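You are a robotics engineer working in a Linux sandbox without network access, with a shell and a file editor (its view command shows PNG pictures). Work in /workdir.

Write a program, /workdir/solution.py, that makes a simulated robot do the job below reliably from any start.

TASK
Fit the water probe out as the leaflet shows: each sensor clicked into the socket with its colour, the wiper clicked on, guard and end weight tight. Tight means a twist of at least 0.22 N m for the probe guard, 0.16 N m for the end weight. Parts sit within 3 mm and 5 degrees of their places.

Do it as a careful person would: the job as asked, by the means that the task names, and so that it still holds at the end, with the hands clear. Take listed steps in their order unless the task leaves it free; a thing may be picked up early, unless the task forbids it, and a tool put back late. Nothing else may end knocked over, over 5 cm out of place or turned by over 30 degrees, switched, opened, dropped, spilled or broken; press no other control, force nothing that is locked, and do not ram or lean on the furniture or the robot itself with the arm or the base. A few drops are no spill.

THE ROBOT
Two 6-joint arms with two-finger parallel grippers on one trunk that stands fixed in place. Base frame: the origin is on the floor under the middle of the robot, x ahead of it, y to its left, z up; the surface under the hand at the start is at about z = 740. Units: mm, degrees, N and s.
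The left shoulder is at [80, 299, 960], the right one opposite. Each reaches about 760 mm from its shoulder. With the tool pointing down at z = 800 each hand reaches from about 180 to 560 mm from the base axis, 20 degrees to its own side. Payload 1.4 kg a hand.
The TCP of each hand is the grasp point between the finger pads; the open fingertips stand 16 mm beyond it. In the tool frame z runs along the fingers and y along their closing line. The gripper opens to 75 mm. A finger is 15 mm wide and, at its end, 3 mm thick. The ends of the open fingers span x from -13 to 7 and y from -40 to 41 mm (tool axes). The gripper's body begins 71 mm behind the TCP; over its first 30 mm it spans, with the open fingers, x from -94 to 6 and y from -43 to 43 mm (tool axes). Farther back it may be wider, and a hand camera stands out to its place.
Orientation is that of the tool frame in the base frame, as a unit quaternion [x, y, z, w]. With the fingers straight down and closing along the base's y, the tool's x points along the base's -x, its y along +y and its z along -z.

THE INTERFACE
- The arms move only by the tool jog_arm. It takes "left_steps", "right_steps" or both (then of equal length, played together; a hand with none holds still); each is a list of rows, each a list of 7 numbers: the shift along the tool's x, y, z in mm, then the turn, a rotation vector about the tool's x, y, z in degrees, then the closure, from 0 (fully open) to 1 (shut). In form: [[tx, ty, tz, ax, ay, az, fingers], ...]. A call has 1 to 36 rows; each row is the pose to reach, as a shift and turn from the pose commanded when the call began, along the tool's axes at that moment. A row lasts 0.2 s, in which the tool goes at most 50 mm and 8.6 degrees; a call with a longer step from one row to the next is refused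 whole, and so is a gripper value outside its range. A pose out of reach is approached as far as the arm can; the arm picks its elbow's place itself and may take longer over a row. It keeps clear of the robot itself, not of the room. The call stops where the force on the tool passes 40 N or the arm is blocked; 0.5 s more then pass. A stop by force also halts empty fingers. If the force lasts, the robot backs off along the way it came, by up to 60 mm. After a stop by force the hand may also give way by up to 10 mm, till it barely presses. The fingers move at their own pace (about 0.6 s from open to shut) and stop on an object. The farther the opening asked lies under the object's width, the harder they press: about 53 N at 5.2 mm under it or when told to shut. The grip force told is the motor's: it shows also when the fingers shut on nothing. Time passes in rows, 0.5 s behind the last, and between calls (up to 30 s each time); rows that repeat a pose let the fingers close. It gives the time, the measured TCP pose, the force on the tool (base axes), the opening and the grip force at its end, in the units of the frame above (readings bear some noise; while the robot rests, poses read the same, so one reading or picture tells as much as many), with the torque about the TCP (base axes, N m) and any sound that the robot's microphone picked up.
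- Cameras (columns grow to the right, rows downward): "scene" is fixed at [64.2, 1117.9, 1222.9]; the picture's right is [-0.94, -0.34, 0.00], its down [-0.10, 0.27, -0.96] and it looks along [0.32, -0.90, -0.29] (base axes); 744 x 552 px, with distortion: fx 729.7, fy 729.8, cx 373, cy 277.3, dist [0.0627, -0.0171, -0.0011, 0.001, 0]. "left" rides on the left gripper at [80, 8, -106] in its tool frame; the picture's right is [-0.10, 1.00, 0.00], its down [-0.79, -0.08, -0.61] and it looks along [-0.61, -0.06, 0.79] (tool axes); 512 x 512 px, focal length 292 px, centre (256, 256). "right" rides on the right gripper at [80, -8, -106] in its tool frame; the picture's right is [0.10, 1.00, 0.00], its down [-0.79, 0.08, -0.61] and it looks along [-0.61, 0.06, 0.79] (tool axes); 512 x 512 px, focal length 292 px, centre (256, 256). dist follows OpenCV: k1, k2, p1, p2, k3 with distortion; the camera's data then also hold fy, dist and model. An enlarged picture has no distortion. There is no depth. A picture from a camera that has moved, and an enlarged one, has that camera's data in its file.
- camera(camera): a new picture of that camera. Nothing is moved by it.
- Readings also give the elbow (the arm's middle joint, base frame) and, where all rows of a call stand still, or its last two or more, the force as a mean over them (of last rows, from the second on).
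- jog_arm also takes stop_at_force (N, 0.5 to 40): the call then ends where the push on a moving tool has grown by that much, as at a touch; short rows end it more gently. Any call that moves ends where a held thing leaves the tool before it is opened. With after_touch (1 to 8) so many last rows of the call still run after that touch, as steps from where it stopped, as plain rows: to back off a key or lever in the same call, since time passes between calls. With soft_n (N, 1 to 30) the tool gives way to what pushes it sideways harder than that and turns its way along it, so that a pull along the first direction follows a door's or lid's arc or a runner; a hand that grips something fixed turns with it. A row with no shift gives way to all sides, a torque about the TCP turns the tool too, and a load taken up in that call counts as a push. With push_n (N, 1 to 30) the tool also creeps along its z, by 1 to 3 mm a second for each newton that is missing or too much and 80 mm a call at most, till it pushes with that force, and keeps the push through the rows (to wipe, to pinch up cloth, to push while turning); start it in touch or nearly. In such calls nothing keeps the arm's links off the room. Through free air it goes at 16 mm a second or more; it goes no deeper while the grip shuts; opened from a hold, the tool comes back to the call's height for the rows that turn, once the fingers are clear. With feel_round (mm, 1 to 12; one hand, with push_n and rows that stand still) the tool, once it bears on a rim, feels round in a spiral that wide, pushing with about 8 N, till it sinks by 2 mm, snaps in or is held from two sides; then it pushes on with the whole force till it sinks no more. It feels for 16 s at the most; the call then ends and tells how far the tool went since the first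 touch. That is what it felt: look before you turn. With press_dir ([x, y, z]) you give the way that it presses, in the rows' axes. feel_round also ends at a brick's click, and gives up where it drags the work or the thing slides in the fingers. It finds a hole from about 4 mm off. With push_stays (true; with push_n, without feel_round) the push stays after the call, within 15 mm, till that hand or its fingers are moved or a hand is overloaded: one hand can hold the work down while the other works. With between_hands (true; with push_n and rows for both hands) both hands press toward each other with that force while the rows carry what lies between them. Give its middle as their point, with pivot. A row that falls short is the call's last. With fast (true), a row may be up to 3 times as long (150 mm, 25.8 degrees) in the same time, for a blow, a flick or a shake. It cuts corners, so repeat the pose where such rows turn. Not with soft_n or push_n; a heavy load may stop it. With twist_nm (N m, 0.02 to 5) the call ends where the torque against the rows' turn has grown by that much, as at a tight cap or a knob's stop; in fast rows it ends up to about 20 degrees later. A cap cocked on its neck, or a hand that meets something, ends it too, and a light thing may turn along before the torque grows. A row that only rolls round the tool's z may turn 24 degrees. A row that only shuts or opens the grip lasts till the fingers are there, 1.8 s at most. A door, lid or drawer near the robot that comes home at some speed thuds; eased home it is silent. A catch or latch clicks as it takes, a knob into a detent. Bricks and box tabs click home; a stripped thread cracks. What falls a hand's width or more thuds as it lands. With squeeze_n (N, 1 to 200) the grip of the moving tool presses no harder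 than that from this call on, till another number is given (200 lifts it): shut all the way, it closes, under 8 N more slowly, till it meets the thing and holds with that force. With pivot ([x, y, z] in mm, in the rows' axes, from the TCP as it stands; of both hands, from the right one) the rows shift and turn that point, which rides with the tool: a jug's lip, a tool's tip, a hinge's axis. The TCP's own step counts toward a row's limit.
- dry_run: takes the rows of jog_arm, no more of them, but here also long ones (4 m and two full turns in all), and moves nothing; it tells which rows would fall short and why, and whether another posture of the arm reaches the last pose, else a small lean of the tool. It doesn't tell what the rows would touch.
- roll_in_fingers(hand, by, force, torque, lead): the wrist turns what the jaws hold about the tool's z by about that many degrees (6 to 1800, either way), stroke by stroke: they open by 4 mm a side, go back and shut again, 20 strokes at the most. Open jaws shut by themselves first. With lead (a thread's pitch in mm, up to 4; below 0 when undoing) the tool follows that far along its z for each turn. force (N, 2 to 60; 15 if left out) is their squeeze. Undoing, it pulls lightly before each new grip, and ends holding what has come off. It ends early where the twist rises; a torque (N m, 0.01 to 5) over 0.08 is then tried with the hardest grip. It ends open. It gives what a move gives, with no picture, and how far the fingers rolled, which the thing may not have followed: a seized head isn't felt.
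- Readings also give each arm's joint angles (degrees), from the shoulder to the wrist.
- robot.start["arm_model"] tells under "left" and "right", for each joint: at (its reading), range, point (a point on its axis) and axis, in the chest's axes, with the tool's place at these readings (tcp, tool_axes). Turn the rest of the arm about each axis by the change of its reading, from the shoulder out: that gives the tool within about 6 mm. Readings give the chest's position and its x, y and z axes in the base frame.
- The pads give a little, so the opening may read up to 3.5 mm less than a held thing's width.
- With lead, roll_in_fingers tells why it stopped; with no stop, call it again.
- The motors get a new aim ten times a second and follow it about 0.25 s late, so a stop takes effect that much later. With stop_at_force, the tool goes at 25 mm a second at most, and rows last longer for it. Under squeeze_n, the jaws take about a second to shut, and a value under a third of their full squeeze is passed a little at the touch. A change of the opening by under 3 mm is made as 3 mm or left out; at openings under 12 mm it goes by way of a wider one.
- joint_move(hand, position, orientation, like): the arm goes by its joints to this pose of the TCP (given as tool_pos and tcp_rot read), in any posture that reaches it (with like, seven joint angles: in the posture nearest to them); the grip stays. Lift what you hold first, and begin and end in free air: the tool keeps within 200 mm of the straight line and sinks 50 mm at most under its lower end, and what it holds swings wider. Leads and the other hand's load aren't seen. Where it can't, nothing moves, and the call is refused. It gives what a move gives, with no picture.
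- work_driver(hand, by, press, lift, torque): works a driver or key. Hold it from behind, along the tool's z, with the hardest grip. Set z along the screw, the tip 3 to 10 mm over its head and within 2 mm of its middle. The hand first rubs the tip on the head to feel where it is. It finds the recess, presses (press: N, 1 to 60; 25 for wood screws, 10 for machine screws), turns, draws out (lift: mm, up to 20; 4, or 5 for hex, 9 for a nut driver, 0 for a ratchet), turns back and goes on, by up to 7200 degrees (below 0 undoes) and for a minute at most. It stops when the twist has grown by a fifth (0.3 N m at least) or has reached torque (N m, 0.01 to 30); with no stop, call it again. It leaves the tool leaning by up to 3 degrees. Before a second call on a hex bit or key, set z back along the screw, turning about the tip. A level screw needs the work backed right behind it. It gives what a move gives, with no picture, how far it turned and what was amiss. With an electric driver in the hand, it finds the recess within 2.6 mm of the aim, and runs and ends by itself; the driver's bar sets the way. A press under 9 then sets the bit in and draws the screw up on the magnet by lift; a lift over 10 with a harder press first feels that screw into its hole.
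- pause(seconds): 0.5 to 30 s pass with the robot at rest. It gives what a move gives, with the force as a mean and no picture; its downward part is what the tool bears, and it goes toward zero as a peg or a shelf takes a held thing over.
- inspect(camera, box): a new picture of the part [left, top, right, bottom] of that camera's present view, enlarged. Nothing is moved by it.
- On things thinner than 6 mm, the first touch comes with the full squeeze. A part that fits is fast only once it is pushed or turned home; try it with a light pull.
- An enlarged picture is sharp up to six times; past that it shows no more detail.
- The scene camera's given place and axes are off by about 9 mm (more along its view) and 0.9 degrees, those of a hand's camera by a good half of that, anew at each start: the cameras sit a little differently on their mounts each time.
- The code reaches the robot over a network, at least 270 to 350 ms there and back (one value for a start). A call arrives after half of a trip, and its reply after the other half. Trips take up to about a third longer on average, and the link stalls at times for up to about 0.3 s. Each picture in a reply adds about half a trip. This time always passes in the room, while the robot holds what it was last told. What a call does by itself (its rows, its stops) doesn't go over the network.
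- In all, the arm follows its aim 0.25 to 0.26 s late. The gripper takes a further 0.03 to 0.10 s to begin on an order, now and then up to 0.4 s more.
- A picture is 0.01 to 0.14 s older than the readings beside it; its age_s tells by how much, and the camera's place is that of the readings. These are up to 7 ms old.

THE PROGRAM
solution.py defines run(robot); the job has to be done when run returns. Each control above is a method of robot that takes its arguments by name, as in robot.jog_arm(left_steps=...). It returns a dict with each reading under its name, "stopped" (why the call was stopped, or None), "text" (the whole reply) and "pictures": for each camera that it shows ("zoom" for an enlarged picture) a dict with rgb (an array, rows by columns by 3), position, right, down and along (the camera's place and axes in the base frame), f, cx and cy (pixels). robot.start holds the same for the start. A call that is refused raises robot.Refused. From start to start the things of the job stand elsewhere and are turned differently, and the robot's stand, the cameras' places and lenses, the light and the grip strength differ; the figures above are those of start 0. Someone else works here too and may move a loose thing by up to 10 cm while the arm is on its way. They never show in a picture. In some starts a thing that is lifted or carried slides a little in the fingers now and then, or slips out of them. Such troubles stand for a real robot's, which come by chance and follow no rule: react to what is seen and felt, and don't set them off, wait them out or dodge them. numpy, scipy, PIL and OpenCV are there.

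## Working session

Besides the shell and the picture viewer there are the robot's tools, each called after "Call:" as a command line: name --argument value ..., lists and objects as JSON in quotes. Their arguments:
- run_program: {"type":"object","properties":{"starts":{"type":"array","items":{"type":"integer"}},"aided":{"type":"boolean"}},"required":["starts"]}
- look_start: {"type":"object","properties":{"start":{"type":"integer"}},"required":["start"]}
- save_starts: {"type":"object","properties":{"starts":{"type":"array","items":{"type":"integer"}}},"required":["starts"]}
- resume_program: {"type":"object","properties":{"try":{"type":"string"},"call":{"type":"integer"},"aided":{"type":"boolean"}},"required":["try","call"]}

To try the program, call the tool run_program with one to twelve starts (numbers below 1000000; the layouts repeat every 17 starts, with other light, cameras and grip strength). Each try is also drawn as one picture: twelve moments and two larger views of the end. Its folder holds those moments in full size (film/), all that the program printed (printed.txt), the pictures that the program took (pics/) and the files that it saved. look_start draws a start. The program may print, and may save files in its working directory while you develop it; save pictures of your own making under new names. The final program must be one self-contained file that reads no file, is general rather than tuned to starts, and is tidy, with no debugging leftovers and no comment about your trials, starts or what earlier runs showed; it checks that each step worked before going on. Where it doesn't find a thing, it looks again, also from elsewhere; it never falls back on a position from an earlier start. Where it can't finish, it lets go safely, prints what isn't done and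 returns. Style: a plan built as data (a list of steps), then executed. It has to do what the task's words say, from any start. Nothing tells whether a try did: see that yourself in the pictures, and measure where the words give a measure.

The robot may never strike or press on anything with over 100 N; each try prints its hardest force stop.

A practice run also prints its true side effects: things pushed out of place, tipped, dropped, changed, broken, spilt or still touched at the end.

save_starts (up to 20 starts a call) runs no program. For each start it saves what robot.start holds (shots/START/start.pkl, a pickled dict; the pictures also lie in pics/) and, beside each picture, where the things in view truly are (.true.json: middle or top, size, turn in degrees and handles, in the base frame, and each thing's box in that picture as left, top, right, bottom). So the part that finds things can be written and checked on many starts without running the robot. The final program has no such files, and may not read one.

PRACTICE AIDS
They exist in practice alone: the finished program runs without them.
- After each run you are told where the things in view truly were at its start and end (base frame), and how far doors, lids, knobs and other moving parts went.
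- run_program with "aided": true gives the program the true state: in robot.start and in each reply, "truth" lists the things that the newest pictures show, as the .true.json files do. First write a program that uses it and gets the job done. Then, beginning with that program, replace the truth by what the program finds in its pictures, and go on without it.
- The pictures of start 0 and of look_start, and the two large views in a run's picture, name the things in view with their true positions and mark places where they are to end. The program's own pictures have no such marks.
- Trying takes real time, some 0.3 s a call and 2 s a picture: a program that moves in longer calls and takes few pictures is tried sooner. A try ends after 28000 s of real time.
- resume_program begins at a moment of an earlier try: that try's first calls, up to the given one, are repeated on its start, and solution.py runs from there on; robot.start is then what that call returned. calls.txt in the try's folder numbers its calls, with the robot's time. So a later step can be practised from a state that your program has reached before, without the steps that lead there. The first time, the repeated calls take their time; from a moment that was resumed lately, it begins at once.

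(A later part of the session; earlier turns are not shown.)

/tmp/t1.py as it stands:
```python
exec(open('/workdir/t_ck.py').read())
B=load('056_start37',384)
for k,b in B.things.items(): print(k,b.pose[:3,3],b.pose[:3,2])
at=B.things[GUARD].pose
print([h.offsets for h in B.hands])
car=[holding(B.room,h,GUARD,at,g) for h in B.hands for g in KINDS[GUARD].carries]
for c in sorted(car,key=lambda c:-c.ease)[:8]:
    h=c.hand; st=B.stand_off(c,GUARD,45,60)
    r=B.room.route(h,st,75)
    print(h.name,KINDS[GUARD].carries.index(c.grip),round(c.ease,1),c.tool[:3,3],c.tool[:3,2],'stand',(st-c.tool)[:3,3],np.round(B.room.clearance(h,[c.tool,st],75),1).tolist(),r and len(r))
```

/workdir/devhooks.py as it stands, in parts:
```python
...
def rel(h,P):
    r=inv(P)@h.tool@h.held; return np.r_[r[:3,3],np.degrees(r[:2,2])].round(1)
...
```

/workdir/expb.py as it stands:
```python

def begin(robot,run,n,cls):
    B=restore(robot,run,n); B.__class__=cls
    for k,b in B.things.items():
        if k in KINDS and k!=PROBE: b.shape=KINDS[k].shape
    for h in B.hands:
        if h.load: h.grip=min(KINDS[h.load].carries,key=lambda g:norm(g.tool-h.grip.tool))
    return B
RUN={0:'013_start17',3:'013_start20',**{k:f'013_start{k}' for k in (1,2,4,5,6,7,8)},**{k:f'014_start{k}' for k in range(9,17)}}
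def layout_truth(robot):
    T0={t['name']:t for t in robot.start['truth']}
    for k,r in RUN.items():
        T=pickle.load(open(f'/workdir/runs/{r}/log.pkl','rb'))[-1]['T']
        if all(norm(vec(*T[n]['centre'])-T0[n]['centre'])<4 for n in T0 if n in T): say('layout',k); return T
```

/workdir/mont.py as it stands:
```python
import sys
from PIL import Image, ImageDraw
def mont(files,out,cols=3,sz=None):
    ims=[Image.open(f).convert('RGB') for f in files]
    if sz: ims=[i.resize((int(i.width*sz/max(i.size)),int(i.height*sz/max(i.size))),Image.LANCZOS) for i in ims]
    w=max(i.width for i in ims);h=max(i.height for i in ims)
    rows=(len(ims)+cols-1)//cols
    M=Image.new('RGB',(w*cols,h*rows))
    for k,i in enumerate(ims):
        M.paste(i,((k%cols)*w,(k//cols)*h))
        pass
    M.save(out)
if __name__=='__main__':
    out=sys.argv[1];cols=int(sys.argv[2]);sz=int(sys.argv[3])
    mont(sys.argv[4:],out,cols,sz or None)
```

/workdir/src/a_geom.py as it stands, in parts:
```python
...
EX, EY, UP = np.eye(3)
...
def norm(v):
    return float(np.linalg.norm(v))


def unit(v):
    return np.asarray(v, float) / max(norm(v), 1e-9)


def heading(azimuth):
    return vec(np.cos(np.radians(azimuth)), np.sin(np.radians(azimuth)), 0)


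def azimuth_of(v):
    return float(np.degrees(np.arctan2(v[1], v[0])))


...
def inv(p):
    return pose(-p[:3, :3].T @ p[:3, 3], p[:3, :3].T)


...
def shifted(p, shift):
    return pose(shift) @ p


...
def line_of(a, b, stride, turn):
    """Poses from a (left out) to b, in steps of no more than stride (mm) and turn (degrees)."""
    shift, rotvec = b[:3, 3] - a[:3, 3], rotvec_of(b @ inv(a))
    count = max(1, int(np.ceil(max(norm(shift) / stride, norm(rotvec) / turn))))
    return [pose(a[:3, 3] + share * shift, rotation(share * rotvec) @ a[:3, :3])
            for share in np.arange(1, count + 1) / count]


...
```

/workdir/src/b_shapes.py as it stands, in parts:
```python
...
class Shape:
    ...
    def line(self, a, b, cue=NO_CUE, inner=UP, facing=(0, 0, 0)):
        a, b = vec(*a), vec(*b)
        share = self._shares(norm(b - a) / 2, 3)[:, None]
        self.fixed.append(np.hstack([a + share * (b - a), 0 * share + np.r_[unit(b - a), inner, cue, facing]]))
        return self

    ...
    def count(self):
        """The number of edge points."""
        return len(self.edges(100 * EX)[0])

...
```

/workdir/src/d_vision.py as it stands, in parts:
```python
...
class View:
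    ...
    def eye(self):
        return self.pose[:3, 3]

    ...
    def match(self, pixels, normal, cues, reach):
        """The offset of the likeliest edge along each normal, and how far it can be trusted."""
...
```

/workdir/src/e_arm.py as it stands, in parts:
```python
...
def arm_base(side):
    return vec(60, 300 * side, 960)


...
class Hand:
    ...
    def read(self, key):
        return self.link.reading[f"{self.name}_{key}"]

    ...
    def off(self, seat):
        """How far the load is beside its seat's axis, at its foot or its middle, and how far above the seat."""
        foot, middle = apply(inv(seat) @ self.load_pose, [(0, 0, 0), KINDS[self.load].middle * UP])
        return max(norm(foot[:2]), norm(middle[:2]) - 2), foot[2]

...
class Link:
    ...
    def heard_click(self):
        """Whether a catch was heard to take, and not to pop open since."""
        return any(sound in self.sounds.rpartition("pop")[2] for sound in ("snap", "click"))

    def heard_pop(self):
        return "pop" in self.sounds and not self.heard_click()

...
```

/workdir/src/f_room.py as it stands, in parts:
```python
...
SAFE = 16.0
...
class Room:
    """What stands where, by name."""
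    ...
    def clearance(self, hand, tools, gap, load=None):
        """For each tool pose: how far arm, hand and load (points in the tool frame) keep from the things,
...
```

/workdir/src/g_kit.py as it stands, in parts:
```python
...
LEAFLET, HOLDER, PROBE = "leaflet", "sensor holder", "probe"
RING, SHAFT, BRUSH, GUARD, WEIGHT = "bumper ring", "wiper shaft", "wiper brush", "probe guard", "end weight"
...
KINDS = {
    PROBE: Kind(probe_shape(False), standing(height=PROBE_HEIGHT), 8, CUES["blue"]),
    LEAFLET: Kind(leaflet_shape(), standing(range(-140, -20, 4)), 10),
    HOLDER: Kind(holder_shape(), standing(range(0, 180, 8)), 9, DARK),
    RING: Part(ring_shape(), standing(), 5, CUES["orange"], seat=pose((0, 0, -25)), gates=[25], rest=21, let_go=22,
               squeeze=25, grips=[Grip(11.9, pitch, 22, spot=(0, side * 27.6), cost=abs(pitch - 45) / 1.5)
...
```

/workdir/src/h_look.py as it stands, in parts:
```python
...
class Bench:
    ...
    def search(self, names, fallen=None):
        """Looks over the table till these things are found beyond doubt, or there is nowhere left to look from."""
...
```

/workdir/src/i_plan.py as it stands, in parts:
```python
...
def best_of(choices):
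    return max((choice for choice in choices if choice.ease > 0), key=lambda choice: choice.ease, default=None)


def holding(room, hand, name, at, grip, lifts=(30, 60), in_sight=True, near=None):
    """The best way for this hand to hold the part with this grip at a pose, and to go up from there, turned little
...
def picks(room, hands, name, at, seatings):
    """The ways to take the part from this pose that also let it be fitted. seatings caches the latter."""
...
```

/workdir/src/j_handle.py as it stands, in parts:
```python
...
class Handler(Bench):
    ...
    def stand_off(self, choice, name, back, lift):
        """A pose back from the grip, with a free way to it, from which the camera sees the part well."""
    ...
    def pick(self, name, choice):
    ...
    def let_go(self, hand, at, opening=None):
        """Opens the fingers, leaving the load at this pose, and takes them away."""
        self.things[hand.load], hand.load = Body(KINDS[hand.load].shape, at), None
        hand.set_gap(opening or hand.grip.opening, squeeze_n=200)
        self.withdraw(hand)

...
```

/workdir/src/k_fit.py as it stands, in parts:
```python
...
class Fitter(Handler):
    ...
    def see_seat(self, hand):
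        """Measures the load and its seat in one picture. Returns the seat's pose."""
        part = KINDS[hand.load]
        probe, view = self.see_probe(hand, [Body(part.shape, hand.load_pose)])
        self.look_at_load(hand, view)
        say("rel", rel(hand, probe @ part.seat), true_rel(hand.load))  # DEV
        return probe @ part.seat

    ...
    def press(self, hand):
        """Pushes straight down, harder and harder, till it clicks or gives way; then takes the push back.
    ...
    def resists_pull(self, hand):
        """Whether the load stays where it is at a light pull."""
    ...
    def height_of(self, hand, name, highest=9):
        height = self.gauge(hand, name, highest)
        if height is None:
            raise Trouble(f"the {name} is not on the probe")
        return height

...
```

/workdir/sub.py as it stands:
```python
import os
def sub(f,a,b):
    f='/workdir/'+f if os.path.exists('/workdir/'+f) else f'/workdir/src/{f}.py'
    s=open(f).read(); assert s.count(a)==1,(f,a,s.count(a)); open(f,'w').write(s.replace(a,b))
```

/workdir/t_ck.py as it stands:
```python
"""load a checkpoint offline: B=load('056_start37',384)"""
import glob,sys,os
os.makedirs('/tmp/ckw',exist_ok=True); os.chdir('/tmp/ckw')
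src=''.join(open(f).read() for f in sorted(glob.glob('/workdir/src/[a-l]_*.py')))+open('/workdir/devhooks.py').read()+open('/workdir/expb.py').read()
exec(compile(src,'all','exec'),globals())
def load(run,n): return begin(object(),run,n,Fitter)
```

```bash
cd /workdir && ls runs/056_start37 runs/056_start37/film | head -40
```

```text
runs/056_start37:
calls.pkl
calls.txt
ck
dbg
film
film.png
log.pkl
pics
printed.txt
say.txt
solution.py

runs/056_start37/film:
00_0s.png
01_37s.png
02_73s.png
03_95s.png
04_134s.png
05_194s.png
06_270s.png
07_373s.png
08_514s.png
09_604s.png
10_706s.png
11_819s.png
```

```bash
cd /workdir && cat >> /tmp/t1.py <<'EOF'
c=max(car,key=lambda c:c.ease); h=c.hand; st=B.stand_off(c,GUARD,45,60)
for lift,back in ((0,0),(30, 0), (70, 0), (130, 0), (20, 60), (80, 80), (160, 90)):
    n=shifted(st, lift * UP - back * unit((st[:3, 3] - arm_base(h.side)) * (1, 1, 0)))
    path=line_of(st,n,8,3)
    print(lift,back,{k:np.round(Room({k:b}).clearance(h,path,75)[0]).astype(int).tolist()[::2] for k,b in B.things.items() if Room({k:b}).clearance(h,path,75)[0].min()<16},B.room.clearance(h,path,75)[2].min().round())
EOF
python3 /tmp/t1.py | tail -7
```

```text
0 0 {'probe guard': [15], 'green sensor': [7]} 18.0
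30 0 {'green sensor': [7, 14]} 12.0
70 0 {'green sensor': [7, 15, 23, 33, 53]} -7.0
130 0 {'green sensor': [7, 15, 23, 33, 53, 53, 53, 53, 53]} -178.0
20 60 {'green sensor': [1, -2, 9, 17], 'red sensor': [24, 13, 7, 13], 'wiper shaft': [18, 12, 14, 23], 'wiper brush': [13, -1, 0, 6]} 23.0
80 80 {'green sensor': [3, 3, 14, 22, 33, 46, 53, 53], 'wiper shaft': [19, 14, 13, 18, 28, 37, 47, 53], 'wiper brush': [15, 5, -4, -1, 6, 13, 20, 28]} 21.0
160 90 {'green sensor': [4, 8, 19, 28, 41, 53, 53, 53, 53, 53, 53, 53], 'wiper shaft': [20, 16, 16, 22, 33, 44, 53, 53, 53, 53, 53, 53], 'wiper brush': [16, 9, 1, 7, 14, 18, 30, 43, 53, 53, 53, 53]} 20.0
```

```bash
cd /workdir && cp -r src src_bak8 && python3 - <<'EOF'
from sub import sub
sub('f_room','''SAFE = 16.0

''','')
sub('f_room','''    def route(self, hand, goal, gap, load=None):
        """Poses that lead the tool to the goal in straight, free lines, or None."""
        ends = [hand.tool, goal]
        nodes = ends + [shifted(end, lift * UP - back * unit((end[:3, 3] - arm_base(hand.side)) * (1, 1, 0)))
                        for end in ends for lift, back in ((30, 0), (70, 0), (130, 0), (20, 60), (80, 80), (160, 90))]
''','''    def route(self, hand, goal, gap, load=None, margin=16):
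        """Poses that lead the tool to the goal in straight lines, or None. Away from their ends the lines keep this
        margin (mm) from the things."""
        ends = [hand.tool, goal]
        ways_out = ((30, 0, 0), (70, 0, 0), (130, 0, 0), (20, 60, 0), (80, 80, 0), (160, 90, 0), (40, 60, 75), (40, 60, -75))
        nodes = ends + [shifted(end, lift * UP + back * heading(azimuth_of(arm_base(hand.side) - end[:3, 3]) + aside))
                        for end in ends for lift, back, aside in ways_out]
''')
sub('f_room','np.minimum(room, height), SAFE)','np.minimum(room, height), margin)')
sub('f_room','''.min(1) - 1.5, SAFE - 1.5)''','''.min(1), margin) - 1.5''')
sub('h_look','''            route = self.room.route(hand, goal, max(hand.gap, 75 * (1 - hand.closure)), load)
''','''            gap = max(hand.gap, 75 * (1 - hand.closure))
            route = self.room.route(hand, goal, gap, load) or self.room.route(hand, goal, gap, load, margin=7)
''')
EOF
cat > /tmp/t1.py <<'EOF'
exec(open('/workdir/t_ck.py').read())
B=load('056_start37',384)
at=B.things[GUARD].pose
car=[holding(B.room,h,GUARD,at,g) for h in B.hands for g in KINDS[GUARD].carries]
for c in sorted(car,key=lambda c:-c.ease)[:3]:
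    h=c.hand; st=B.stand_off(c,GUARD,45,60)
    for m in (16,7):
        r=B.room.route(h,st,75,margin=m)
        print(h.name,KINDS[GUARD].carries.index(c.grip),round(c.ease,1),m,r and [(x-st)[:3,3].round() for x in r])
EOF
python3 /tmp/t1.py; sed -n 1,8p src/f_room.py
```

```text
right 14 9.1 16 [array([  1., -60.,  40.]), array([0., 0., 0.])]
right 14 9.1 7 [array([  1., -60.,  40.]), array([0., 0., 0.])]
right 26 8.1 16 [array([  1., -60.,  40.]), array([0., 0., 0.])]
right 26 8.1 7 [array([  1., -60.,  40.]), array([0., 0., 0.])]
right 25 7.6 16 [array([0., 0., 0.])]
right 25 7.6 7 [array([0., 0., 0.])]


# ------------------------------------------------------------------ moving among the things


def hand_balls(gap):
    """Balls (x, y, z, radius) in the tool frame that cover the fingers, the gripper and its camera."""
    balls = []
```

```bash
cd /workdir && python3 - <<'EOF'
from sub import sub
sub('i_plan','''def best_of(choices):
    return max((choice for choice in choices if choice.ease > 0), key=lambda choice: choice.ease, default=None)
''','''def best_of(choices, failed=()):
    """The most comfortable choice. A hand and grip count less for each time that they are listed as failed."""
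    return max((choice for choice in choices if choice.ease > 0), default=None,
               key=lambda choice: choice.ease * 0.6 ** failed.count((choice.hand, choice.grip)))
''')
sub('h_look','''self.hands, self.things, self.fitted = self.link.hands, self.room.things, []''','''self.hands, self.things, self.fitted, self.failed = self.link.hands, self.room.things, [], []''')
sub('j_handle','''best_of(picks(self.room, self.hands, name, at, seatings))
            if choice is None or''','''best_of(picks(self.room, self.hands, name, at, seatings), self.failed)
            if choice is None or''')
sub('j_handle','''best_of(itertools.islice(ways, 40)) or choice''','''best_of(itertools.islice(ways, 40), self.failed) or choice''')
sub('j_handle','''            self.pick(name, choice)
            if choice.goal is None:''','''            try:
                self.pick(name, choice)
            except Trouble:
                if name in self.things:
                    self.failed.append((choice.hand, choice.grip))
                raise
            if choice.goal is None:''')
sub('k_fit','''        The arm bends more than its readings tell, so the camera keeps the tool on its line."""''','''        The arm bends more than its readings tell, so the camera keeps the tool on its line.
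        Returns whether the load may have latched, as it has not merely slid."""''')
sub('k_fit','''stride=2, turn=1):
                    return
''','''stride=2, turn=1):
                    break
''')
sub('k_fit','''                if norm(gone[:2]) > 6 or depth - gone[2] > (0.65 if force > 8 else 3):
                    return
        finally:''','''                if norm(gone[:2]) > 6 or depth - gone[2] > 2:
                    return False
                if force > 8 and depth - gone[2] > 0.65:
                    break
            return True
        finally:''')
sub('k_fit','''shifted(line, 6 * UP), stride=2)''','''shifted(line, 8 * UP), stride=2)''')
sub('k_fit','''return risen < 1 and''','''return risen < 0.8 and''')
sub('k_fit','''            self.press(hand)
            aside, height = (0, 0) if self.link.heard_click() else hand.off(self.see_seat(hand))
            if aside > 4.5:
                break
            if self.link.heard_click() or height < 2.5 and self.resists_pull(hand):
                self.let_go(hand, self.things[PROBE].pose @ KINDS[name].seat)
                if self.height_of(hand, name) < 2 and not self.link.heard_pop():
''','''            may_hold = self.press(hand)
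            clicked = self.link.heard_click()
            aside, height = (0, 0) if clicked else hand.off(self.see_seat(hand))
            if aside > 4.5:
                break
            if clicked or may_hold and height < 2.5 and self.resists_pull(hand):
                self.let_go(hand, self.things[PROBE].pose @ KINDS[name].seat)
                if self.height_of(hand, name) < (2 if clicked else 0.9) and not self.link.heard_pop():
''')
sub('k_fit','for _ in range(4):\n            may_hold','for _ in range(5):\n            may_hold')
EOF
sed -i 's/    B=restore(robot,run,n); B.__class__=cls/    B=restore(robot,run,n); B.__class__=cls; B.__dict__.setdefault("failed",[])/' expb.py
awk -F'[][]' '$2>=530 && $2<=540' runs/056_start38/say.txt | cut -c1-170; cat st_ring.py | head -20; grep -h '\] reach' runs/056*/say.txt | python3 -c "
import sys,re,numpy as np,collections
d=collections.defaultdict(list)
for l in sys.stdin:
    m=re.search(r'reach (\d) \[([^]]*)\]',l); d[m[1]].append(np.linalg.norm(list(map(float,m[2].split()))))
for k,v in d.items(): print(k,len(v),np.percentile(v,[25,50,75,95]).round(2))"; grep -h 'gripped\|engagement' runs/056*/say.txt | cut -d' ' -f2- | awk '{printf "%s; ",$0} END{print ""}' | cut -c1-2500
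```

```text
[530]   r t808.9 [555.95  52.32 987.63] n2 err [-0.58 -0.62 -1.4 ] [-0.09 -0.32 -0.05] F[-6.8, -2.5, -1.7] T[0.03, 0.03, 0.03] gap 74.8/0.0  
[530] reach 0 [-0.58 -0.62 -1.4 ]
[531]   r t810.5 [557.73  53.95 989.46] n4 err [1.2  1.01 0.43] [0.27 0.09 0.23] F[-1.7, -1.3, -1.5] T[0.05, 0.02, 0.09] gap 74.8/0.1  
[531] reach 1 [1.2  1.01 0.43]
[532]   r t812.5 [556.81  53.34 988.17] n2 err [ 0.28  0.4  -0.86] [0.02 0.73 0.58] F[-8.7, -3.7, 0.3] T[0.02, -0.16, -0.02] gap 55.0/27.1 {'squeeze_n': 29.0} 
[533]   r t816.5 [548.1   59.81 987.7 ] n16 err [-1.51 -2.64 -0.71] [ 0.07  0.39 -0.92] F[-13.3, -11.5, -0.7] T[0.58, -0.29, 0.08] gap 55.0/27.3 {'twist_nm': 0.3} 
[533] stroke 55.0 -1 0.17 False ('T', 560, 60, 965, -117, 0)
[534]   r t819.2 [547.02  60.62 988.63] n2 err [-2.59 -1.83  0.22] [ 0.2   0.36 -1.11] F[-1.4, -2.6, -1.6] T[-0.03, 0.0, 0.0] gap 74.9/0.1  
[535]   r t824.0 [561.96  56.28 992.85] n20 err [5.43 3.34 3.82] [ 0.15 -1.05  1.02] F[-11.1, -3.4, -1.7] T[-0.03, -0.09, -0.07] gap 74.9/0.0  
[536] probe None 0.39 [-0.34 -0.67  3.18] [ 0.03 -0.23  0.  ]
[536] TROUBLE the probe is not to be made out ('T', 560, 60, 965, -117, 0)
[536] CHECKPOINT 536 end weight
[536] STEP end weight 86 824.0
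[537]   r t829.9 [ 197.51 -462.15 1080.48] n22 err [ 2.53 -1.29  5.48] [-0.13  0.91  0.14] F[1.2, 0.7, -0.4] T[-0.1, -0.03, -0.08] gap 74.9/0.0  
[538]   l t834.4 [508.6   34.49 997.53] n18 err [ 0.47  0.75 -1.15] [0.07 0.5  0.01] F[-4.5, 8.0, -1.4] T[-0.03, 0.02, 0.03] gap 74.5/0.1  
[539]   l t836.0 [536.58  48.52 990.21] n4 err [-0.26 -1.25  1.54] [ 0.03 -0.63 -0.09] F[1.9, -2.9, 2.4] T[0.01, 0.1, -0.03] gap 74.5/0.1  
[539] reach 0 [-0.26 -1.25  1.54]
[540] probe None 0.98 [-1.79  2.87  2.02] [ 0.46  0.05 -0.  ]
[540] gauge end weight 0.91 [-0.21  0.35  5.21] [-0.16 -0.18 -0.08] ('T', 560, 60, 965, -117, 0)
import glob,re,sys
for f in sorted(sum((glob.glob(f'runs/{p}*/say.txt') for p in sys.argv[1:]),[])):
    L=open(f).read().split('\n'); out=[]; on=False
    for l in L:
        if 'STEP' in l:
            if on and 'bumper' not in l: break
            on='bumper' in l
        if not on: continue
        if 'choice' in l: out.append(l.split('ring ')[1][:9])
        if 'gripped' in l: out.append(l.split('gripped')[1]); first=True
        if 'load bumper' in l and first: out.append(re.findall(r'\[[^\]]*\]',l)[1]); first=False
        if 'lowered' in l: nxt=l.split()[3]; out.append('r'+nxt)
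        if ' rel ' in l and out[-1][0]=='r' and out[-1][1]!='i': v=re.findall(r'\[([^\]]*)\]',l)[1].split(); out.append(f'({v[0]},{v[1]},{v[2]})')
    print(f[5:16],' '.join(out)[:170])
0 169 [0.86 1.22 1.81 3.08]
1 100 [0.81 1.06 1.44 2.04]
2 35 [0.73 1.   1.29 1.77]
gripped 3.8 [-0.01  0.67  0.21]; engagement 4.063966621142285; gripped 10.4 [-1.33  0.04  0.94]; gripped 10.4 [-0.64 -0.2   0.33]; gripped 10.6 [-0.13 -0.54 -0.08]; gripped 10.6 [1.02 0.73 0.23]; gripped 10.3 [-3.12 -0.71 -0.81]; gripped 26.5 [0.35 0.07 0.92]; gripped 55.4 [ 0.12 -0.22 -1.96]; gripped 56.9 [-0.26 -0.17  0.61]; gripped 54.7 [ 0.11 -0.05 -0.  ]; gripped 2.9 [-0.25  0.61  0.51]; engagement 3.965939331764069; gripped 10.7 [ 1.68  0.89 -0.46]; gripped 10.7 [ 0.3  -0.03  0.18]; gripped 11.0 [-0.32  0.4   0.02]; gripped 11.0 [-0.15 -1.5   0.32]; gripped 10.4 [-0.95 -0.41 -1.37]; gripped 13.0 [-0.26 -0.41  0.71]; gripped 57.2 [-0.44 -0.09  1.11]; gripped 55.0 [ 1.05 -0.64 -0.22]; gripped 2.9 [-1.82  0.22  0.27]; engagement 6.502254689787467; gripped 10.6 [-1.23  0.1   0.7 ]; gripped 10.8 [-0.31  0.05  0.8 ]; gripped 10.4 [-1.53 -0.14  0.64]; gripped 10.6 [0.36 0.31 0.19]; gripped 10.3 [ 0.12 -0.42 -0.33]; gripped 26.5 [-0.07 -0.89  0.76]; gripped 57.2 [1.7  0.35 0.82]; gripped 56.0 [0.78 0.58 0.32]; gripped 54.4 [-0.69  0.69 -0.62]; gripped 2.9 [-0.19 -0.46  0.31]; engagement 4.937894184269588; gripped 10.9 [-0.34 -0.25  0.1 ]; gripped 10.7 [-0.87  0.89 -0.3 ]; gripped 10.9 [ 1.14 -0.35 -1.2 ]; gripped 10.7 [-1.14  0.79  0.48]; gripped 10.4 [-0.77 -0.51  0.08]; gripped 26.3 [-0.73 -0.09  0.74]; gripped 56.9 [-0.17  0.42  0.4 ]; gripped 55.0 [-0.87 -0.63  0.  ]; gripped 2.8 [-0.52 -0.58 -0.32]; engagement 6.020564148361689; gripped 10.8 [-0.19  0.74 -0.73]; gripped 10.8 [-1.12 -0.56 -0.67]; gripped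 10.5 [-1.03  0.26  0.71]; gripped 10.8 [-0.29  0.91  0.36]; gripped 10.1 [ 0.38 -0.96 -0.09]; gripped 12.9 [1.   0.91 0.09]; gripped 4.0 [-1.02 -0.2   0.63]; engagement 5.238842683849295; gripped 10.9 [ 0.93 -0.   -0.98]; gripped 11.0 [-1.2   0.49 -0.16]; gripped 10.9 [ 0.03  0.09 -0.3 ]; gripped 11.0 [-1.63 -0.18 -0.01]; gripped 10.3 [0.25 0.84 0.16]; gripped 26.6 [0.77 0.61 0.71]; gripped 57.1 [0.36 0.1  0.58]; gripped 54.9 [0.78 0.23 0.28]; 
```

```bash
cd /workdir && ls runs/056_start38/dbg | grep -E '^05(2[5-9]|3)' ; python3 mont.py /tmp/m.png 3 500 runs/056_start38/dbg/0529_probe* runs/056_start38/dbg/0536_probe* runs/056_start38/dbg/0565_gauge*; cat src/d_vision.py | sed -n 100,278p
```

```text
0529_gauge_weight.jpg
0529_probe_None.jpg
0536_probe_None.jpg
        whole keeps those too that are outside the picture or behind other things."""
        rows, seen = body.shape.edges(apply(inv(body.pose), self.eye))
        rows = rows[seen]
        points, axes = apply(body.pose, rows[:, :3]), body.pose[:3, :3]
        pixels = self.project(points)
        tangent = self.project(points + 0.1 * rows[:, 3:6] @ axes.T) - pixels
        inner = self.project(points + 0.1 * rows[:, 6:9] @ axes.T) - pixels
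        length = np.maximum(np.linalg.norm(tangent, axis=1, keepdims=True), 1e-9)
        normal = tangent[:, ::-1] * [1, -1] / length
        normal *= np.where((normal * inner).sum(1, keepdims=True) < 0, -1, 1)
        depth = self.depth(points)
        keep = (depth > 20) & (length[:, 0] * depth > 0.015 * self.f)
        if not whole:
            keep &= self.contains(pixels) & ~self.hidden(points, [other for other in others if other is not body])
        return points[keep], pixels[keep], normal[keep], rows[keep, 9:]

    def contrast(self, pixels, normal, cues, reach):
        """How strong an edge there is at each offset along each normal."""
        step = max(0.5, reach / 12)
        offsets = np.arange(-np.ceil(reach / step) - 2, np.ceil(reach / step) + 3) * step
        sigma = max(step, 0.8)
        grid = pixels[:, None] + offsets[None, :, None] * normal[:, None]
        profile = np.mean([sample(self.blurred(sigma), grid + aside * normal[:, None, ::-1] * [1, -1])
                           for aside in (-2 * sigma, 0, 2 * sigma)], axis=0)
        slope = (profile[:, 2:] - profile[:, :-2]) * (1.25 * np.hypot(sigma, 0.8) / step)
        strength = np.where(cues.any(1)[:, None], np.einsum("nkc,nc->nk", slope, cues).clip(0),
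                            np.linalg.norm(slope, axis=2))
        return offsets[1:-1], strength

    def match(self, pixels, normal, cues, reach):
        """The offset of the likeliest edge along each normal, and how far it can be trusted."""
        offsets, strength = self.contrast(pixels, normal, cues, reach)
        before, here, after = strength[:, :-2], strength[:, 1:-1], strength[:, 2:]
        trust = np.where((here > before) & (here >= after), here ** 2 / (here ** 2 + 14 ** 2), 0)
        best = (trust * np.exp(-0.7 * (offsets[1:-1] / reach) ** 2)).argmax(1)
        pick = np.arange(len(best)), best
        bend = np.minimum(before[pick] - 2 * here[pick] + after[pick], -1e-6)
        fine = np.clip(0.5 * (before[pick] - after[pick]) / bend, -0.5, 0.5)
        return offsets[1:-1][best] + fine * (offsets[1] - offsets[0]), trust[pick]

    def agreement(self, body, others=(), within=0.5):
        """The share of the body's outline that the picture shows, and the number of points tried."""
        points, pixels, normal, cues = self.outline(body, others)
        if len(points) < 8:
            return 0.0, len(points)
        reach = max(1.2, within * self.f / np.median(self.depth(points)))
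        offset, trust = self.match(pixels, normal, cues, 1.5 * reach)
        return float(np.mean((abs(offset) < reach) & (trust > 0.2))), len(points)


def nudged(at, change):
    return shifted(turned(at, change[3:], at[:3, 3]), change[:3])


def fit(views, bodies, reaches=(3, 2, 1.2, 0.7, 0.5, 0.4)):
    """Moves the bodies and views that have slack till the outlines lie on the pictures' edges.
    Each round looks for edges within the next reach (mm). Returns their covariances."""
    free = [thing for thing in [*bodies, *views] if thing.slack is not None]
    slot = {id(thing): slice(6 * k, 6 * k + 6) for k, thing in enumerate(free)}
    prior = block_diag(*[np.linalg.inv(thing.slack) for thing in free])
    moved, normal_matrix = np.zeros(len(prior)), prior
    for reach in reaches:
        rows, offsets, trusts, scales = [], [], [], []
        for view in views:
            for body in bodies:
                points, pixels, normal, cues = view.outline(body, bodies)
                if len(points) < 4:
                    continue
                depth = view.depth(points)
                span = max(2.0, reach * view.f / np.median(depth))
                offset, trust = view.match(pixels, normal, cues, span)
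                slant = -(normal * (pixels - view.centre)).sum(1) / view.f
                pull = np.column_stack([normal, slant]) @ view.pose[:3, :3].T * (view.f / depth)[:, None]
                row = np.zeros((len(points), len(prior)))
                for thing, sign in ((body, 1), (view, -1)):
                    if id(thing) in slot:
                        lever = np.radians(np.cross(points - thing.pose[:3, 3], pull))
                        row[:, slot[id(thing)]] = sign * np.hstack([pull, lever])
                rows.append(row), offsets.append(offset), trusts.append(trust), scales.append(0 * trust + span)
        if not rows:
            break
        rows, offsets, trusts, scales = (np.concatenate(part) for part in (rows, offsets, trusts, scales))
        change = np.zeros(len(prior))
        for width in (1.0, 0.6, 0.35, 0.25, 0.2):
            weight = trusts / (1 + ((offsets - rows @ change) / (width * scales)) ** 2) ** 2 / (0.4 * scales) ** 2
            normal_matrix = prior + rows.T @ (rows * weight[:, None])
            change = np.linalg.solve(normal_matrix, rows.T @ (weight * offsets) - prior @ moved)
        moved += change
        for thing in free:
            thing.pose = nudged(thing.pose, change[slot[id(thing)]])
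    spread = np.linalg.inv(normal_matrix)
    return [spread[slot[id(thing)], slot[id(thing)]] for thing in free]


def slide(view, body, radius, others=()):
    """The sideways shift of the body, within radius (mm), at which its outline suits the picture best."""
    points, pixels, normal, cues = view.outline(body, others)
    if len(points) < 8:
        return np.zeros(3)
    depth = np.median(view.depth(points))
    span = radius * view.f / depth
    step = max(1.0, span / 28)
    shifts = np.mgrid[-28:29, -28:29].reshape(2, -1).T * span / 28
    some = slice(None, None, 1 + len(points) // 160)
    scores = edge_score(view, pixels[None, some] + shifts[:, None], normal[None, some], cues[some], step).mean(1)
    best = shifts[(scores * np.exp(-0.15 * (shifts ** 2).sum(1) / span ** 2)).argmax()]
    return view.pose[:3, :2] @ best * depth / view.f


def edge_score(view, pixels, normal, cues, sigma):
    """The edge strength, from 0 to 1, for each trial (first axis) under each of its points (second axis)."""
    sigma = max(sigma, 1.0)
    sides = [sample(view.blurred(sigma), pixels + 1.5 * sigma * aside)
             for aside in (normal, -normal, normal[..., ::-1] * [1, -1], normal[..., ::-1] * [-1, 1])]
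    across, lengthwise = sides[0] - sides[1], sides[2] - sides[3]
    strength = np.where(cues.any(-1), (across * cues).sum(-1), np.linalg.norm(across, axis=-1))
    strength = (strength - np.linalg.norm(lengthwise, axis=-1)).clip(0)
    return strength / (strength + 12) * view.contains(pixels)


def settle(view, body, radius, others=(), depths=(0,)):
    """Finds the body within radius (mm) of its pose, trying each of the depths. Returns the agreement."""
    fixed = [Body(other.shape, other.pose) for other in others]
    ray = unit(body.pose[:3, 3] - view.eye)
    trials = []
    for depth in depths:
        trial = Body(body.shape, shifted(body.pose, depth * ray), body.slack)
        trial.pose = shifted(trial.pose, slide(view, trial, radius, fixed))
        seen = copy.copy(view)
        seen.blockers = view.blockers + fixed
        fit([seen], [trial], [r for r in (4, 3, 2.2, 1.5, 1, 0.7, 0.5, 0.4) if r < max(1.6, radius / 3)])
        trials.append((view.agreement(trial, fixed)[0], trial.pose))
    score, body.pose = max(trials, key=lambda trial: trial[0])
    return score



def scan(view, shape, rests, middle, radius, grain, cue=None):
    """Poses with their scores, the likeliest first, of a shape that lies on the table within radius (mm) of middle,
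    in one of the rest poses. With a cue, only the outline of the patches of that colour counts."""
    cell = 12 * grain
    steps = np.arange(-np.ceil(radius / cell - 0.5), np.ceil(radius / cell - 0.5) + 1) * cell
    shifts = np.array([(x, y, 0) for x in range(-6, 6) for y in range(-6, 6)]) * grain
    paint = None if cue is None else cv2.GaussianBlur(view.paint(cue), (0, 0), 0.3 * grain * view.f / 500)
    found = []
    for spot in (vec(middle[0] + x, middle[1] + y, 0) for x in steps for y in steps
                 if np.hypot(x, y) < radius + cell / 2):
        centre = spot + UP * TABLE
        scale = view.f / max(view.depth(centre), 1)
        if view.depth(centre) < 60 or not view.contains(view.project(centre), -cell * scale):
            continue
        for rest in rests:
            at = shifted(rest, spot)
            points, _, normal, cues = view.outline(Body(shape, at), whole=True)
            chosen = np.ones(len(points), bool) if cue is None or cue is DARK else cues @ cue > 0.99
            if cue is DARK:
                beyond = view.eye + 3 * (points - 3 * normal @ view.pose[:3, :2].T - view.eye)
                chosen &= ~shape.hides(apply(inv(at), view.eye), apply(inv(at), beyond), 0)
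            chosen = np.flatnonzero(chosen)[::1 + chosen.sum() // 56]
            if len(chosen) < 8 or len(points) < 0.25 * shape.count():
                continue
            trials = view.project(points[chosen] + shifts[:, None])
            if cue is None:
                values = edge_score(view, trials, normal[None, chosen], cues[chosen], 0.5 * grain * scale)
            else:
                aside = 0.6 * grain * scale * normal[chosen]
                inner = sample(paint, trials + aside) * view.contains(trials)
                if inner.max() < 0.3:
                    break
                values = inner - sample(paint, trials - aside) * view.contains(trials)
            best = values.mean(1).argmax()
            shown = ~view.hidden(points[chosen] + shifts[best])
            found.append((float((values[best] * shown).mean()), shifted(at, shifts[best])))
    tried = []
    for score, at in sorted(found, key=lambda trial: -trial[0]):
        centre = apply(at, shape.skin().mean(0))
        if all(norm(centre - other) > 4 * grain for other in tried):
            tried.append(centre)
            yield score, at
```

View /tmp/m.png

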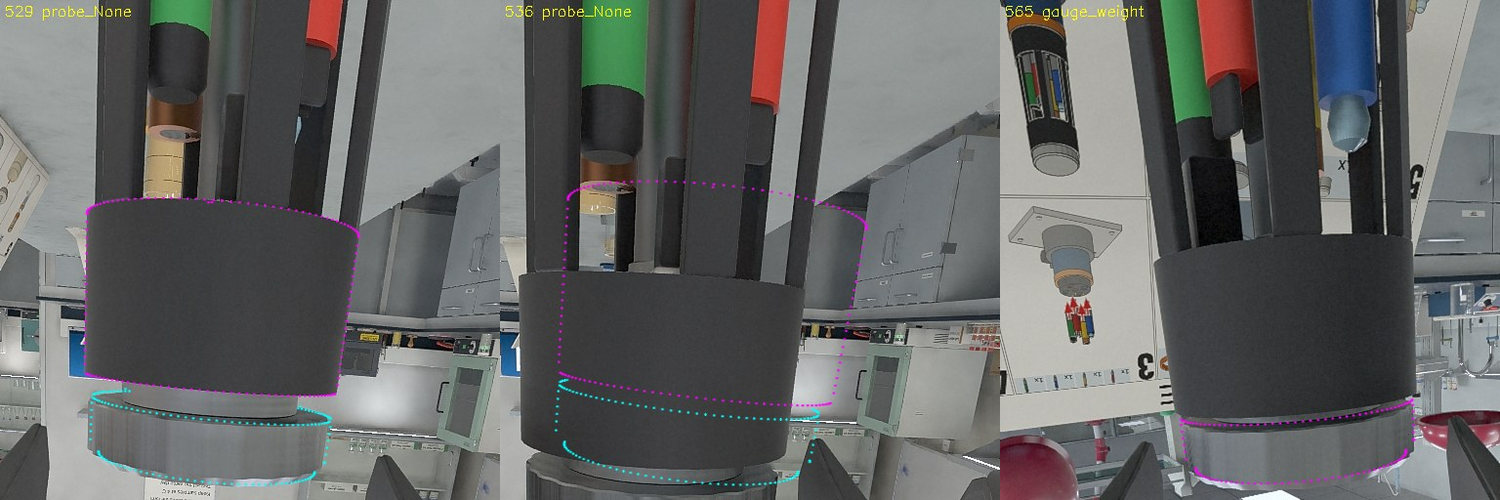

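```bash
cd /workdir && ls runs/056_start38/pics | tail -4; ls runs/056_start38/pics | wc -l; cat runs/056_start38/pics/$(ls runs/056_start38/pics | grep json | tail -1) | tr -d ' \n' | cut -c1-700; echo; sed -n 534,538p runs/056_start38/calls.txt | cut -c1-200; python3 - <<'EOF'
import pickle
C=pickle.load(open('/workdir/runs/056_start38/calls.pkl','rb'))
c=[c for c in C if c['n']==536][0]; print({k:(v if k!='truth' else 0) for k,v in c['reply'].items()})
c=[c for c in C if c['n']==535][0]; print(c['reply']['text'][:900])
EOF
sed -n 1,99p src/d_vision.py
```

```text
645_zoom.json
645_zoom.png
656_zoom.json
656_zoom.png
420
{"position":[434.8,-1.0,948.6],"right":[-0.4473,0.8908,0.0797],"down":[-0.259,-0.2144,0.9417],"along":[0.8561,0.4006,0.3266],"f":584.5,"cx":322.0,"cy":512.0,"age_s":0.043}

534 819.2 s jog_arm
535 824.0 s jog_arm
536 824.3 s inspect
537 829.9 s jog_arm
538 834.4 s jog_arm
{'stopped': None, 'text': '2.08 times; it has an f, cx and cy of its own', '2.08 times; it has an f, cx and cy of its own': '', 'truth': 0}
t: 824.0
left_tool_pos: [195.9, 462.7, 1076.6]
left_tcp_rot: [-0.406, 0.884, 0.1, 0.209]
left_wrist_force: [0.3, 0.2, 0.5]
left_wrist_torque: [0.0, 0.01, 0.04]
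left_finger_gap: 45.5
left_finger_force: 0.0
left_joint angles: [-49.8, -23.4, 0.0, 101.6, 74.9, 90.2, -0.6]
left_elbow: [5.0, 235.0, 1202.0]
right_tool_pos: [564.6, 61.5, 1001.1]
right_tcp_rot: [0.602, -0.55, -0.399, -0.42]
right_wrist_force: [-11.1, -3.4, -1.7]
right_wrist_torque: [-0.03, -0.09, -0.07]
right_finger_gap: 74.9
right_finger_force: 0.0
right_joint angles: [23.4, 60.2, 0.0, 30.8, 41.4, 29.1, -42.6]
right_elbow: [289.1, -201.1, 1091.0]
right joints allow a turn about the tool's z of: [0.0, -70.0]
chest position: [-0.0, 0.1, 959.9]
chest axes: [[1.0, 0.0, 0.0], [0.0, 1.0, 0.0], [0.0, 0.0, 1.0]]

# ------------------------------------------------------------------ fitting shapes to pictures

class Body:
    """A shape at a pose. slack gives how far a fit may shift (mm) and turn (degrees) it, as a
    6 x 6 covariance in base axes; a body without slack stays where it is."""

    def __init__(self, shape, at, slack=None):
        self.shape, self.pose, self.slack = shape, at.copy(), slack


def slack(shift, turn, axes=np.eye(3)):
    both = np.kron(np.eye(2), axes)
    return both @ np.diag(np.r_[np.ones(3) * shift, np.ones(3) * turn] ** 2) @ both.T


def sample(image, pixels):
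    at = pixels.astype(np.float32)
    return cv2.remap(image, at[..., 0], at[..., 1], cv2.INTER_LINEAR, borderMode=cv2.BORDER_REPLICATE)


class View:
    """A picture without distortion, with the camera's pose and the bodies that may hide things in it."""

    def __init__(self, picture):
        self.f, self.centre = picture["f"], vec(picture["cx"], picture["cy"]) - 0.5
        rgb = np.ascontiguousarray(picture["rgb"], np.uint8)
        if picture.get("dist") is not None:
            ideal = np.array([[self.f, 0, self.centre[0]], [0, self.f, self.centre[1]], [0, 0, 1]])
            real = ideal.copy()
            real[1, 1] = picture.get("fy", self.f)
            rgb = cv2.undistort(rgb, real, vec(*picture["dist"]), None, ideal)
        axes = np.column_stack([picture["right"], picture["down"], picture["along"]])
        self.pose = pose(picture["position"], Rotation.from_matrix(axes).as_matrix())
        self.rgb, self.size = rgb, vec(rgb.shape[1], rgb.shape[0])
        self.tone = np.sqrt(rgb.astype(np.float32) + 4) * 12
        self.blockers, self.slack, self._blurred = [], None, {}

    @property
    def eye(self):
        return self.pose[:3, 3]

    def blurred(self, sigma):
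        sigma = max(round(sigma * 2) / 2, 0.8)
        if sigma not in self._blurred:
            self._blurred[sigma] = cv2.GaussianBlur(self.tone, (0, 0), sigma)
        return self._blurred[sigma]

    def paint(self, cue):
        """For each pixel, from 0 to 1, whether it has the cue's colour, taking the table's as neutral."""
        tint = self.rgb / np.median(self.rgb[::4, ::4].reshape(-1, 3), axis=0).clip(20)
        level = tint.mean(2)
        if cue is DARK:
            return np.clip((0.78 - level) / 0.2, 0, 1).astype(np.float32)
        chroma = (tint - level[..., None]) / (level[..., None] + 0.15)
        amount = chroma @ cue
        pure = amount > 0.88 * np.linalg.norm(chroma, axis=2)
        return (pure * np.clip((amount - 0.15) / 0.15, 0, 1)).astype(np.float32)

    def roughness(self, pixels):
        return abs(sample(self.blurred(1), pixels[None]) - sample(self.blurred(2.5), pixels[None]))[0].max(1)

    def is_blank(self, body):
        """Whether the picture shows no edges where the body has none."""
        blank = body.shape.blank
        return not blank or np.percentile(self.roughness(self.project(apply(body.pose, blank))), 85) < 2.5

    def like_table(self, pixels):
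        """Whether the picture is even around each pixel, and about as bright as most of it is."""
        rough = np.max([self.roughness(pixels + step) for step in itertools.product((-4, 0, 4), repeat=2)], axis=0)
        level = sample(self.tone, pixels[None])[0].mean(1) / np.median(self.tone[::4, ::4])
        return (rough < 3) & (abs(level - 1) < 0.15)

    def depth(self, points):
        return (np.asarray(points) - self.eye) @ self.pose[:3, 2]

    def project(self, points):
        local = apply(inv(self.pose), points)
        return self.centre + self.f * local[..., :2] / np.maximum(local[..., 2:], 1)

    def contains(self, pixels, border=3):
        return ((pixels > border) & (pixels < self.size - 1 - border)).all(-1)

    def ray(self, pixel):
        return unit(self.pose[:3, :3] @ np.r_[(pixel - self.centre) / self.f, 1])

    def on_level(self, pixel, z):
        ray = self.ray(pixel)
        return self.eye + ray * (z - self.eye[2]) / min(ray[2], -1e-3)

    def hidden(self, points, bodies=()):
        hidden = np.zeros(len(points), bool)
        for body in [*self.blockers, *bodies]:
            back = inv(body.pose)
            hidden |= body.shape.hides(apply(back, self.eye), apply(back, points), 0.6)
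        return hidden

    def outline(self, body, others=(), whole=False):
        """The body's visible edge points: place, pixel, the picture's direction to the inner side, and cue.
```

```bash
cd /workdir && cat > st_lag.py <<'EOF'
import pickle,json,glob,sys,numpy as np
from scipy.spatial.transform import Rotation as R
def P(p,r): m=np.eye(4); m[:3,:3]=r; m[:3,3]=p; return m
allv=[]
for d in sorted(sum((glob.glob(f'runs/{p}*') for p in sys.argv[1:]),[])):
    C=pickle.load(open(d+'/calls.pkl','rb')); last=None; rel={'left':[], 'right':[]}
    for c in C:
        if 'left_tool_pos' in c['reply']: last=c
        elif c['control']=='inspect' and last:
            f=f"{d}/pics/{c['n']:03d}_zoom.json"
            try: j=json.load(open(f))
            except FileNotFoundError: continue
            h=c['args']['camera']; r=last['reply']
            T=P(r[h+'_tool_pos'],R.from_quat(r[h+'_tcp_rot']).as_matrix())
            M=P(j['position'],R.from_matrix(np.column_stack([j['right'],j['down'],j['along']])).as_matrix())
            rel[h].append((c['n'],T,M))
    for h,v in rel.items():
        if not v: continue
        ms=np.array([np.linalg.inv(T)@M for _,T,M in v]); m=np.median(ms,0)
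        for (n,T,M) in v:
            T2=M@np.linalg.inv(m); e=T2[:3,3]-T[:3,3]; allv.append((np.linalg.norm(e),d[5:],n,h,e.round(1)))
a=np.array([x[0] for x in allv]); print(len(a),np.percentile(a,[50,75,90,95,99]).round(2))
for x in sorted(allv,key=lambda x:-x[0])[:14]: print(x[1:])
EOF
python3 st_lag.py 056
```

```text
521 [167.67 318.13 428.5  525.31 672.88]
('056_start36', 58, 'right', array([-110.7,  703.7,  289.8]))
('056_start35', 392, 'right', array([-30.7, 689. , 232.4]))
('056_start37', 445, 'left', array([-129.6, -664. ,    4.5]))
('056_start38', 117, 'right', array([-637.9, -168. ,  147.2]))
('056_start38', 71, 'left', array([  45.3, -671.5,    1.7]))
('056_start38', 72, 'left', array([  45.3, -671.5,    1.7]))
('056_start37', 410, 'left', array([-130.8, -659.4,    5.9]))
('056_start38', 102, 'right', array([-430.7, -411. ,  284.9]))
('056_start28', 60, 'left', array([-398.4,  323.6,  293.1]))
('056_start37', 442, 'left', array([   7.8, -576.6,   12.7]))
('056_start37', 407, 'left', array([   7.9, -572.4,    8.9]))
('056_start28', 459, 'right', array([-233.9,  438.1,  263. ]))
('056_start37', 513, 'left', array([-182. , -520.5,    8.9]))
('056_start37', 478, 'left', array([-179.4, -520.2,    9.4]))
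```

```bash
cd /workdir && ls runs/056_start38/pics | grep json | tr '\n' ' ' | cut -c1-700; echo; grep -c inspect runs/056_start38/calls.txt; grep -n inspect runs/056_start38/calls.txt | head -12 | cut -d: -f2 | tr '\n' ';'; tail -2 runs/056_start38/calls.txt
```

```text
000_left.json 000_right.json 000_scene.json 002_zoom.json 005_zoom.json 009_zoom.json 010_zoom.json 011_zoom.json 013_zoom.json 016_zoom.json 018_zoom.json 021_zoom.json 025_zoom.json 028_zoom.json 030_zoom.json 033_zoom.json 037_zoom.json 038_zoom.json 039_zoom.json 041_zoom.json 042_zoom.json 043_zoom.json 044_zoom.json 045_zoom.json 046_zoom.json 047_zoom.json 049_zoom.json 050_zoom.json 052_zoom.json 053_zoom.json 056_zoom.json 057_zoom.json 058_zoom.json 059_zoom.json 063_zoom.json 064_zoom.json 065_zoom.json 067_zoom.json 069_zoom.json 070_zoom.json 071_zoom.json 072_zoom.json 075_zoom.json 076_zoom.json 077_zoom.json 078_zoom.json 083_zoom.json 084_zoom.json 085_zoom.json 086_zoom.jso

207
2 2.6 s inspect;4 5.4 s inspect;7 10.7 s inspect;8 11.1 s inspect;9 11.7 s inspect;11 15.3 s inspect;13 18.3 s inspect;15 21.1 s inspect;17 24.0 s inspect;20 33.5 s inspect;22 36.5 s inspect;24 39.3 s inspect;602 977.3 s jog_arm
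603 978.4 s jog_arm
```

```bash
cd /workdir && python3 - <<'EOF'
from sub import sub
sub('st_lag.py','''last=None; rel''','''last=None; files=iter(sorted(glob.glob(d+'/pics/*_zoom.json'))); rel''')
sub('st_lag.py','''            f=f"{d}/pics/{c['n']:03d}_zoom.json"
''','''            f=next(files)
''')
EOF
python3 st_lag.py 056
```

```text
1310 [0.43 0.68 1.02 1.25 1.78]
('056_start38', 536, 'right', array([-1.2, -1.4, -6.6]))
('056_start38', 454, 'right', array([ 0.4, -1.9, -2. ]))
('056_start28', 483, 'right', array([ 0.4, -1.7, -1.5]))
('056_start28', 491, 'right', array([ 0.4, -1.9, -1.2]))
('056_start34', 374, 'right', array([-0.3, -1.8, -1.3]))
('056_start28', 485, 'right', array([ 0.2, -1.7, -1.3]))
('056_start34', 367, 'right', array([-0.5, -1.4, -1.3]))
('056_start38', 388, 'right', array([ 0.4, -1.6, -1.1]))
('056_start38', 529, 'right', array([-0.6, -1. , -1.6]))
('056_start28', 459, 'right', array([ 0.7, -0.4, -1.7]))
('056_start35', 387, 'right', array([ 0.3,  1.6, -0.8]))
('056_start34', 369, 'right', array([-0.2, -1.5, -1. ]))
('056_start35', 385, 'right', array([ 0.3,  1.6, -0.8]))
('056_start35', 392, 'right', array([ 0.5,  1.6, -0.6]))
```

```bash
cd /workdir && cat > /tmp/t2.py <<'EOF'
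import pickle,json,glob,sys,numpy as np
from scipy.spatial.transform import Rotation as R
np.set_printoptions(precision=2,suppress=True)
def P(p,r): m=np.eye(4); m[:3,:3]=r; m[:3,3]=p; return m
def T(r,h): return P(r[h+'_tool_pos'],R.from_quat(r[h+'_tcp_rot']).as_matrix())
def cam(f):
    j=json.load(open(f)); return P(j['position'],R.from_matrix(np.column_stack([j['right'],j['down'],j['along']])).as_matrix())
def d(a,b): return np.linalg.norm((a-b)[:3,3]),np.degrees(R.from_matrix((a@np.linalg.inv(b))[:3,:3]).magnitude())
A=[];B=[];S=[];PP=[];BI=[]
for run in sorted(glob.glob('runs/056*')):
    C=pickle.load(open(run+'/calls.pkl','rb')); files=iter(sorted(glob.glob(run+'/pics/*_zoom.json'))); last=None; items=[]
    for i,c in enumerate(C):
        if 'left_tool_pos' in c['reply']:
            for h in('left','right'):
                if last and h+'_steps' not in c['args'] and h+'_steps' in last['args']: S.append(d(T(c['reply'],h),T(last['reply'],h)))
            last=c
        elif c['control']=='inspect':
            M=cam(next(files)); h=c['args']['camera']; nxt=next((x for x in C[i:] if 'left_tool_pos' in x['reply']),None)
            items.append((h,M,T(last['reply'],h),T(nxt['reply'],h) if nxt and h+'_steps' not in nxt['args'] else None,c['n']))
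    for h in('left','right'):
        it=[x for x in items if x[0]==h]; m=np.median([np.linalg.inv(x[2])@x[1] for x in it],0); m[:3,:3]=R.from_matrix(m[:3,:3]).as_matrix()
        for a,b in zip(it,it[1:]):
            if b[4]==a[4]+1: PP.append(d(a[1]@np.linalg.inv(m),b[1]@np.linalg.inv(m)))
        for x in it:
            if x[3] is not None: A.append(d(x[1]@np.linalg.inv(m),x[2])); B.append(d(x[1]@np.linalg.inv(m),x[3]))
for k,v in (('pic vs before',A),('pic vs after',B),('read vs later read',S),('pic vs pic',PP)): print(k,len(v),np.percentile(v,[50,90,100],axis=0).T)
EOF
python3 /tmp/t2.py
```

```text
pic vs before 8 [[0.39 0.68 0.7 ]
 [0.08 0.13 0.2 ]]
pic vs after 8 [[0.42 0.58 0.72]
 [0.08 0.25 0.44]]
read vs later read 102 [[0.22 0.83 1.28]
 [0.11 0.19 0.43]]
pic vs pic 299 [[0.01 0.11 0.81]
 [0.   0.01 0.26]]
```

```bash
cd /workdir && cat runs/05[1-6]*/say.txt | grep -E '^\[[0-9]+\] probe ' | python3 -c "
import sys,re,numpy as np,collections
d=collections.defaultdict(list)
for l in sys.stdin:
    m=re.match(r'\[\d+\] probe ([A-Za-z ]+) ([\d.]+) \[([^]]*)\]',l)
    if m: d[m[1].split()[-1]].append((float(m[2]),np.abs(list(map(float,m[3].split()))).max()))
for k,v in d.items(): v=np.array(v); print(k,len(v),np.sort(v[:,0])[:8],np.percentile(v[:,0],[5,25,50]),np.sort(v[:,1])[-5:])"
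```

```text
ring 248 [0.15 0.15 0.23 0.24 0.32 0.32 0.33 0.62] [0.64 0.68 0.72] [4.27 4.59 4.76 5.61 5.8 ]
None 529 [0.39 0.5  0.56 0.57 0.57 0.57 0.57 0.58] [0.66 0.79 0.89] [4.56 4.56 4.73 4.93 5.69]
sensor 707 [0.6  0.6  0.61 0.61 0.62 0.62 0.63 0.64] [0.67 0.75 0.84] [4.1  4.6  5.1  6.01 7.91]
shaft 238 [0.67 0.67 0.67 0.67 0.68 0.68 0.68 0.68] [0.69 0.78 0.83] [2.82 2.85 2.93 3.52 3.62]
brush 215 [0.77 0.82 0.82 0.82 0.83 0.83 0.83 0.83] [0.84 0.87 0.89] [2.81 2.89 2.95 3.02 3.27]
guard 142 [0.69 0.69 0.7  0.7  0.7  0.71 0.72 0.73] [0.73  0.81  0.875] [2.94 3.13 3.14 3.44 3.5 ]
weight 74 [0.8  0.81 0.82 0.82 0.83 0.83 0.83 0.84] [0.8265 0.87   0.89  ] [3.1  3.25 3.36 3.44 4.57]
```

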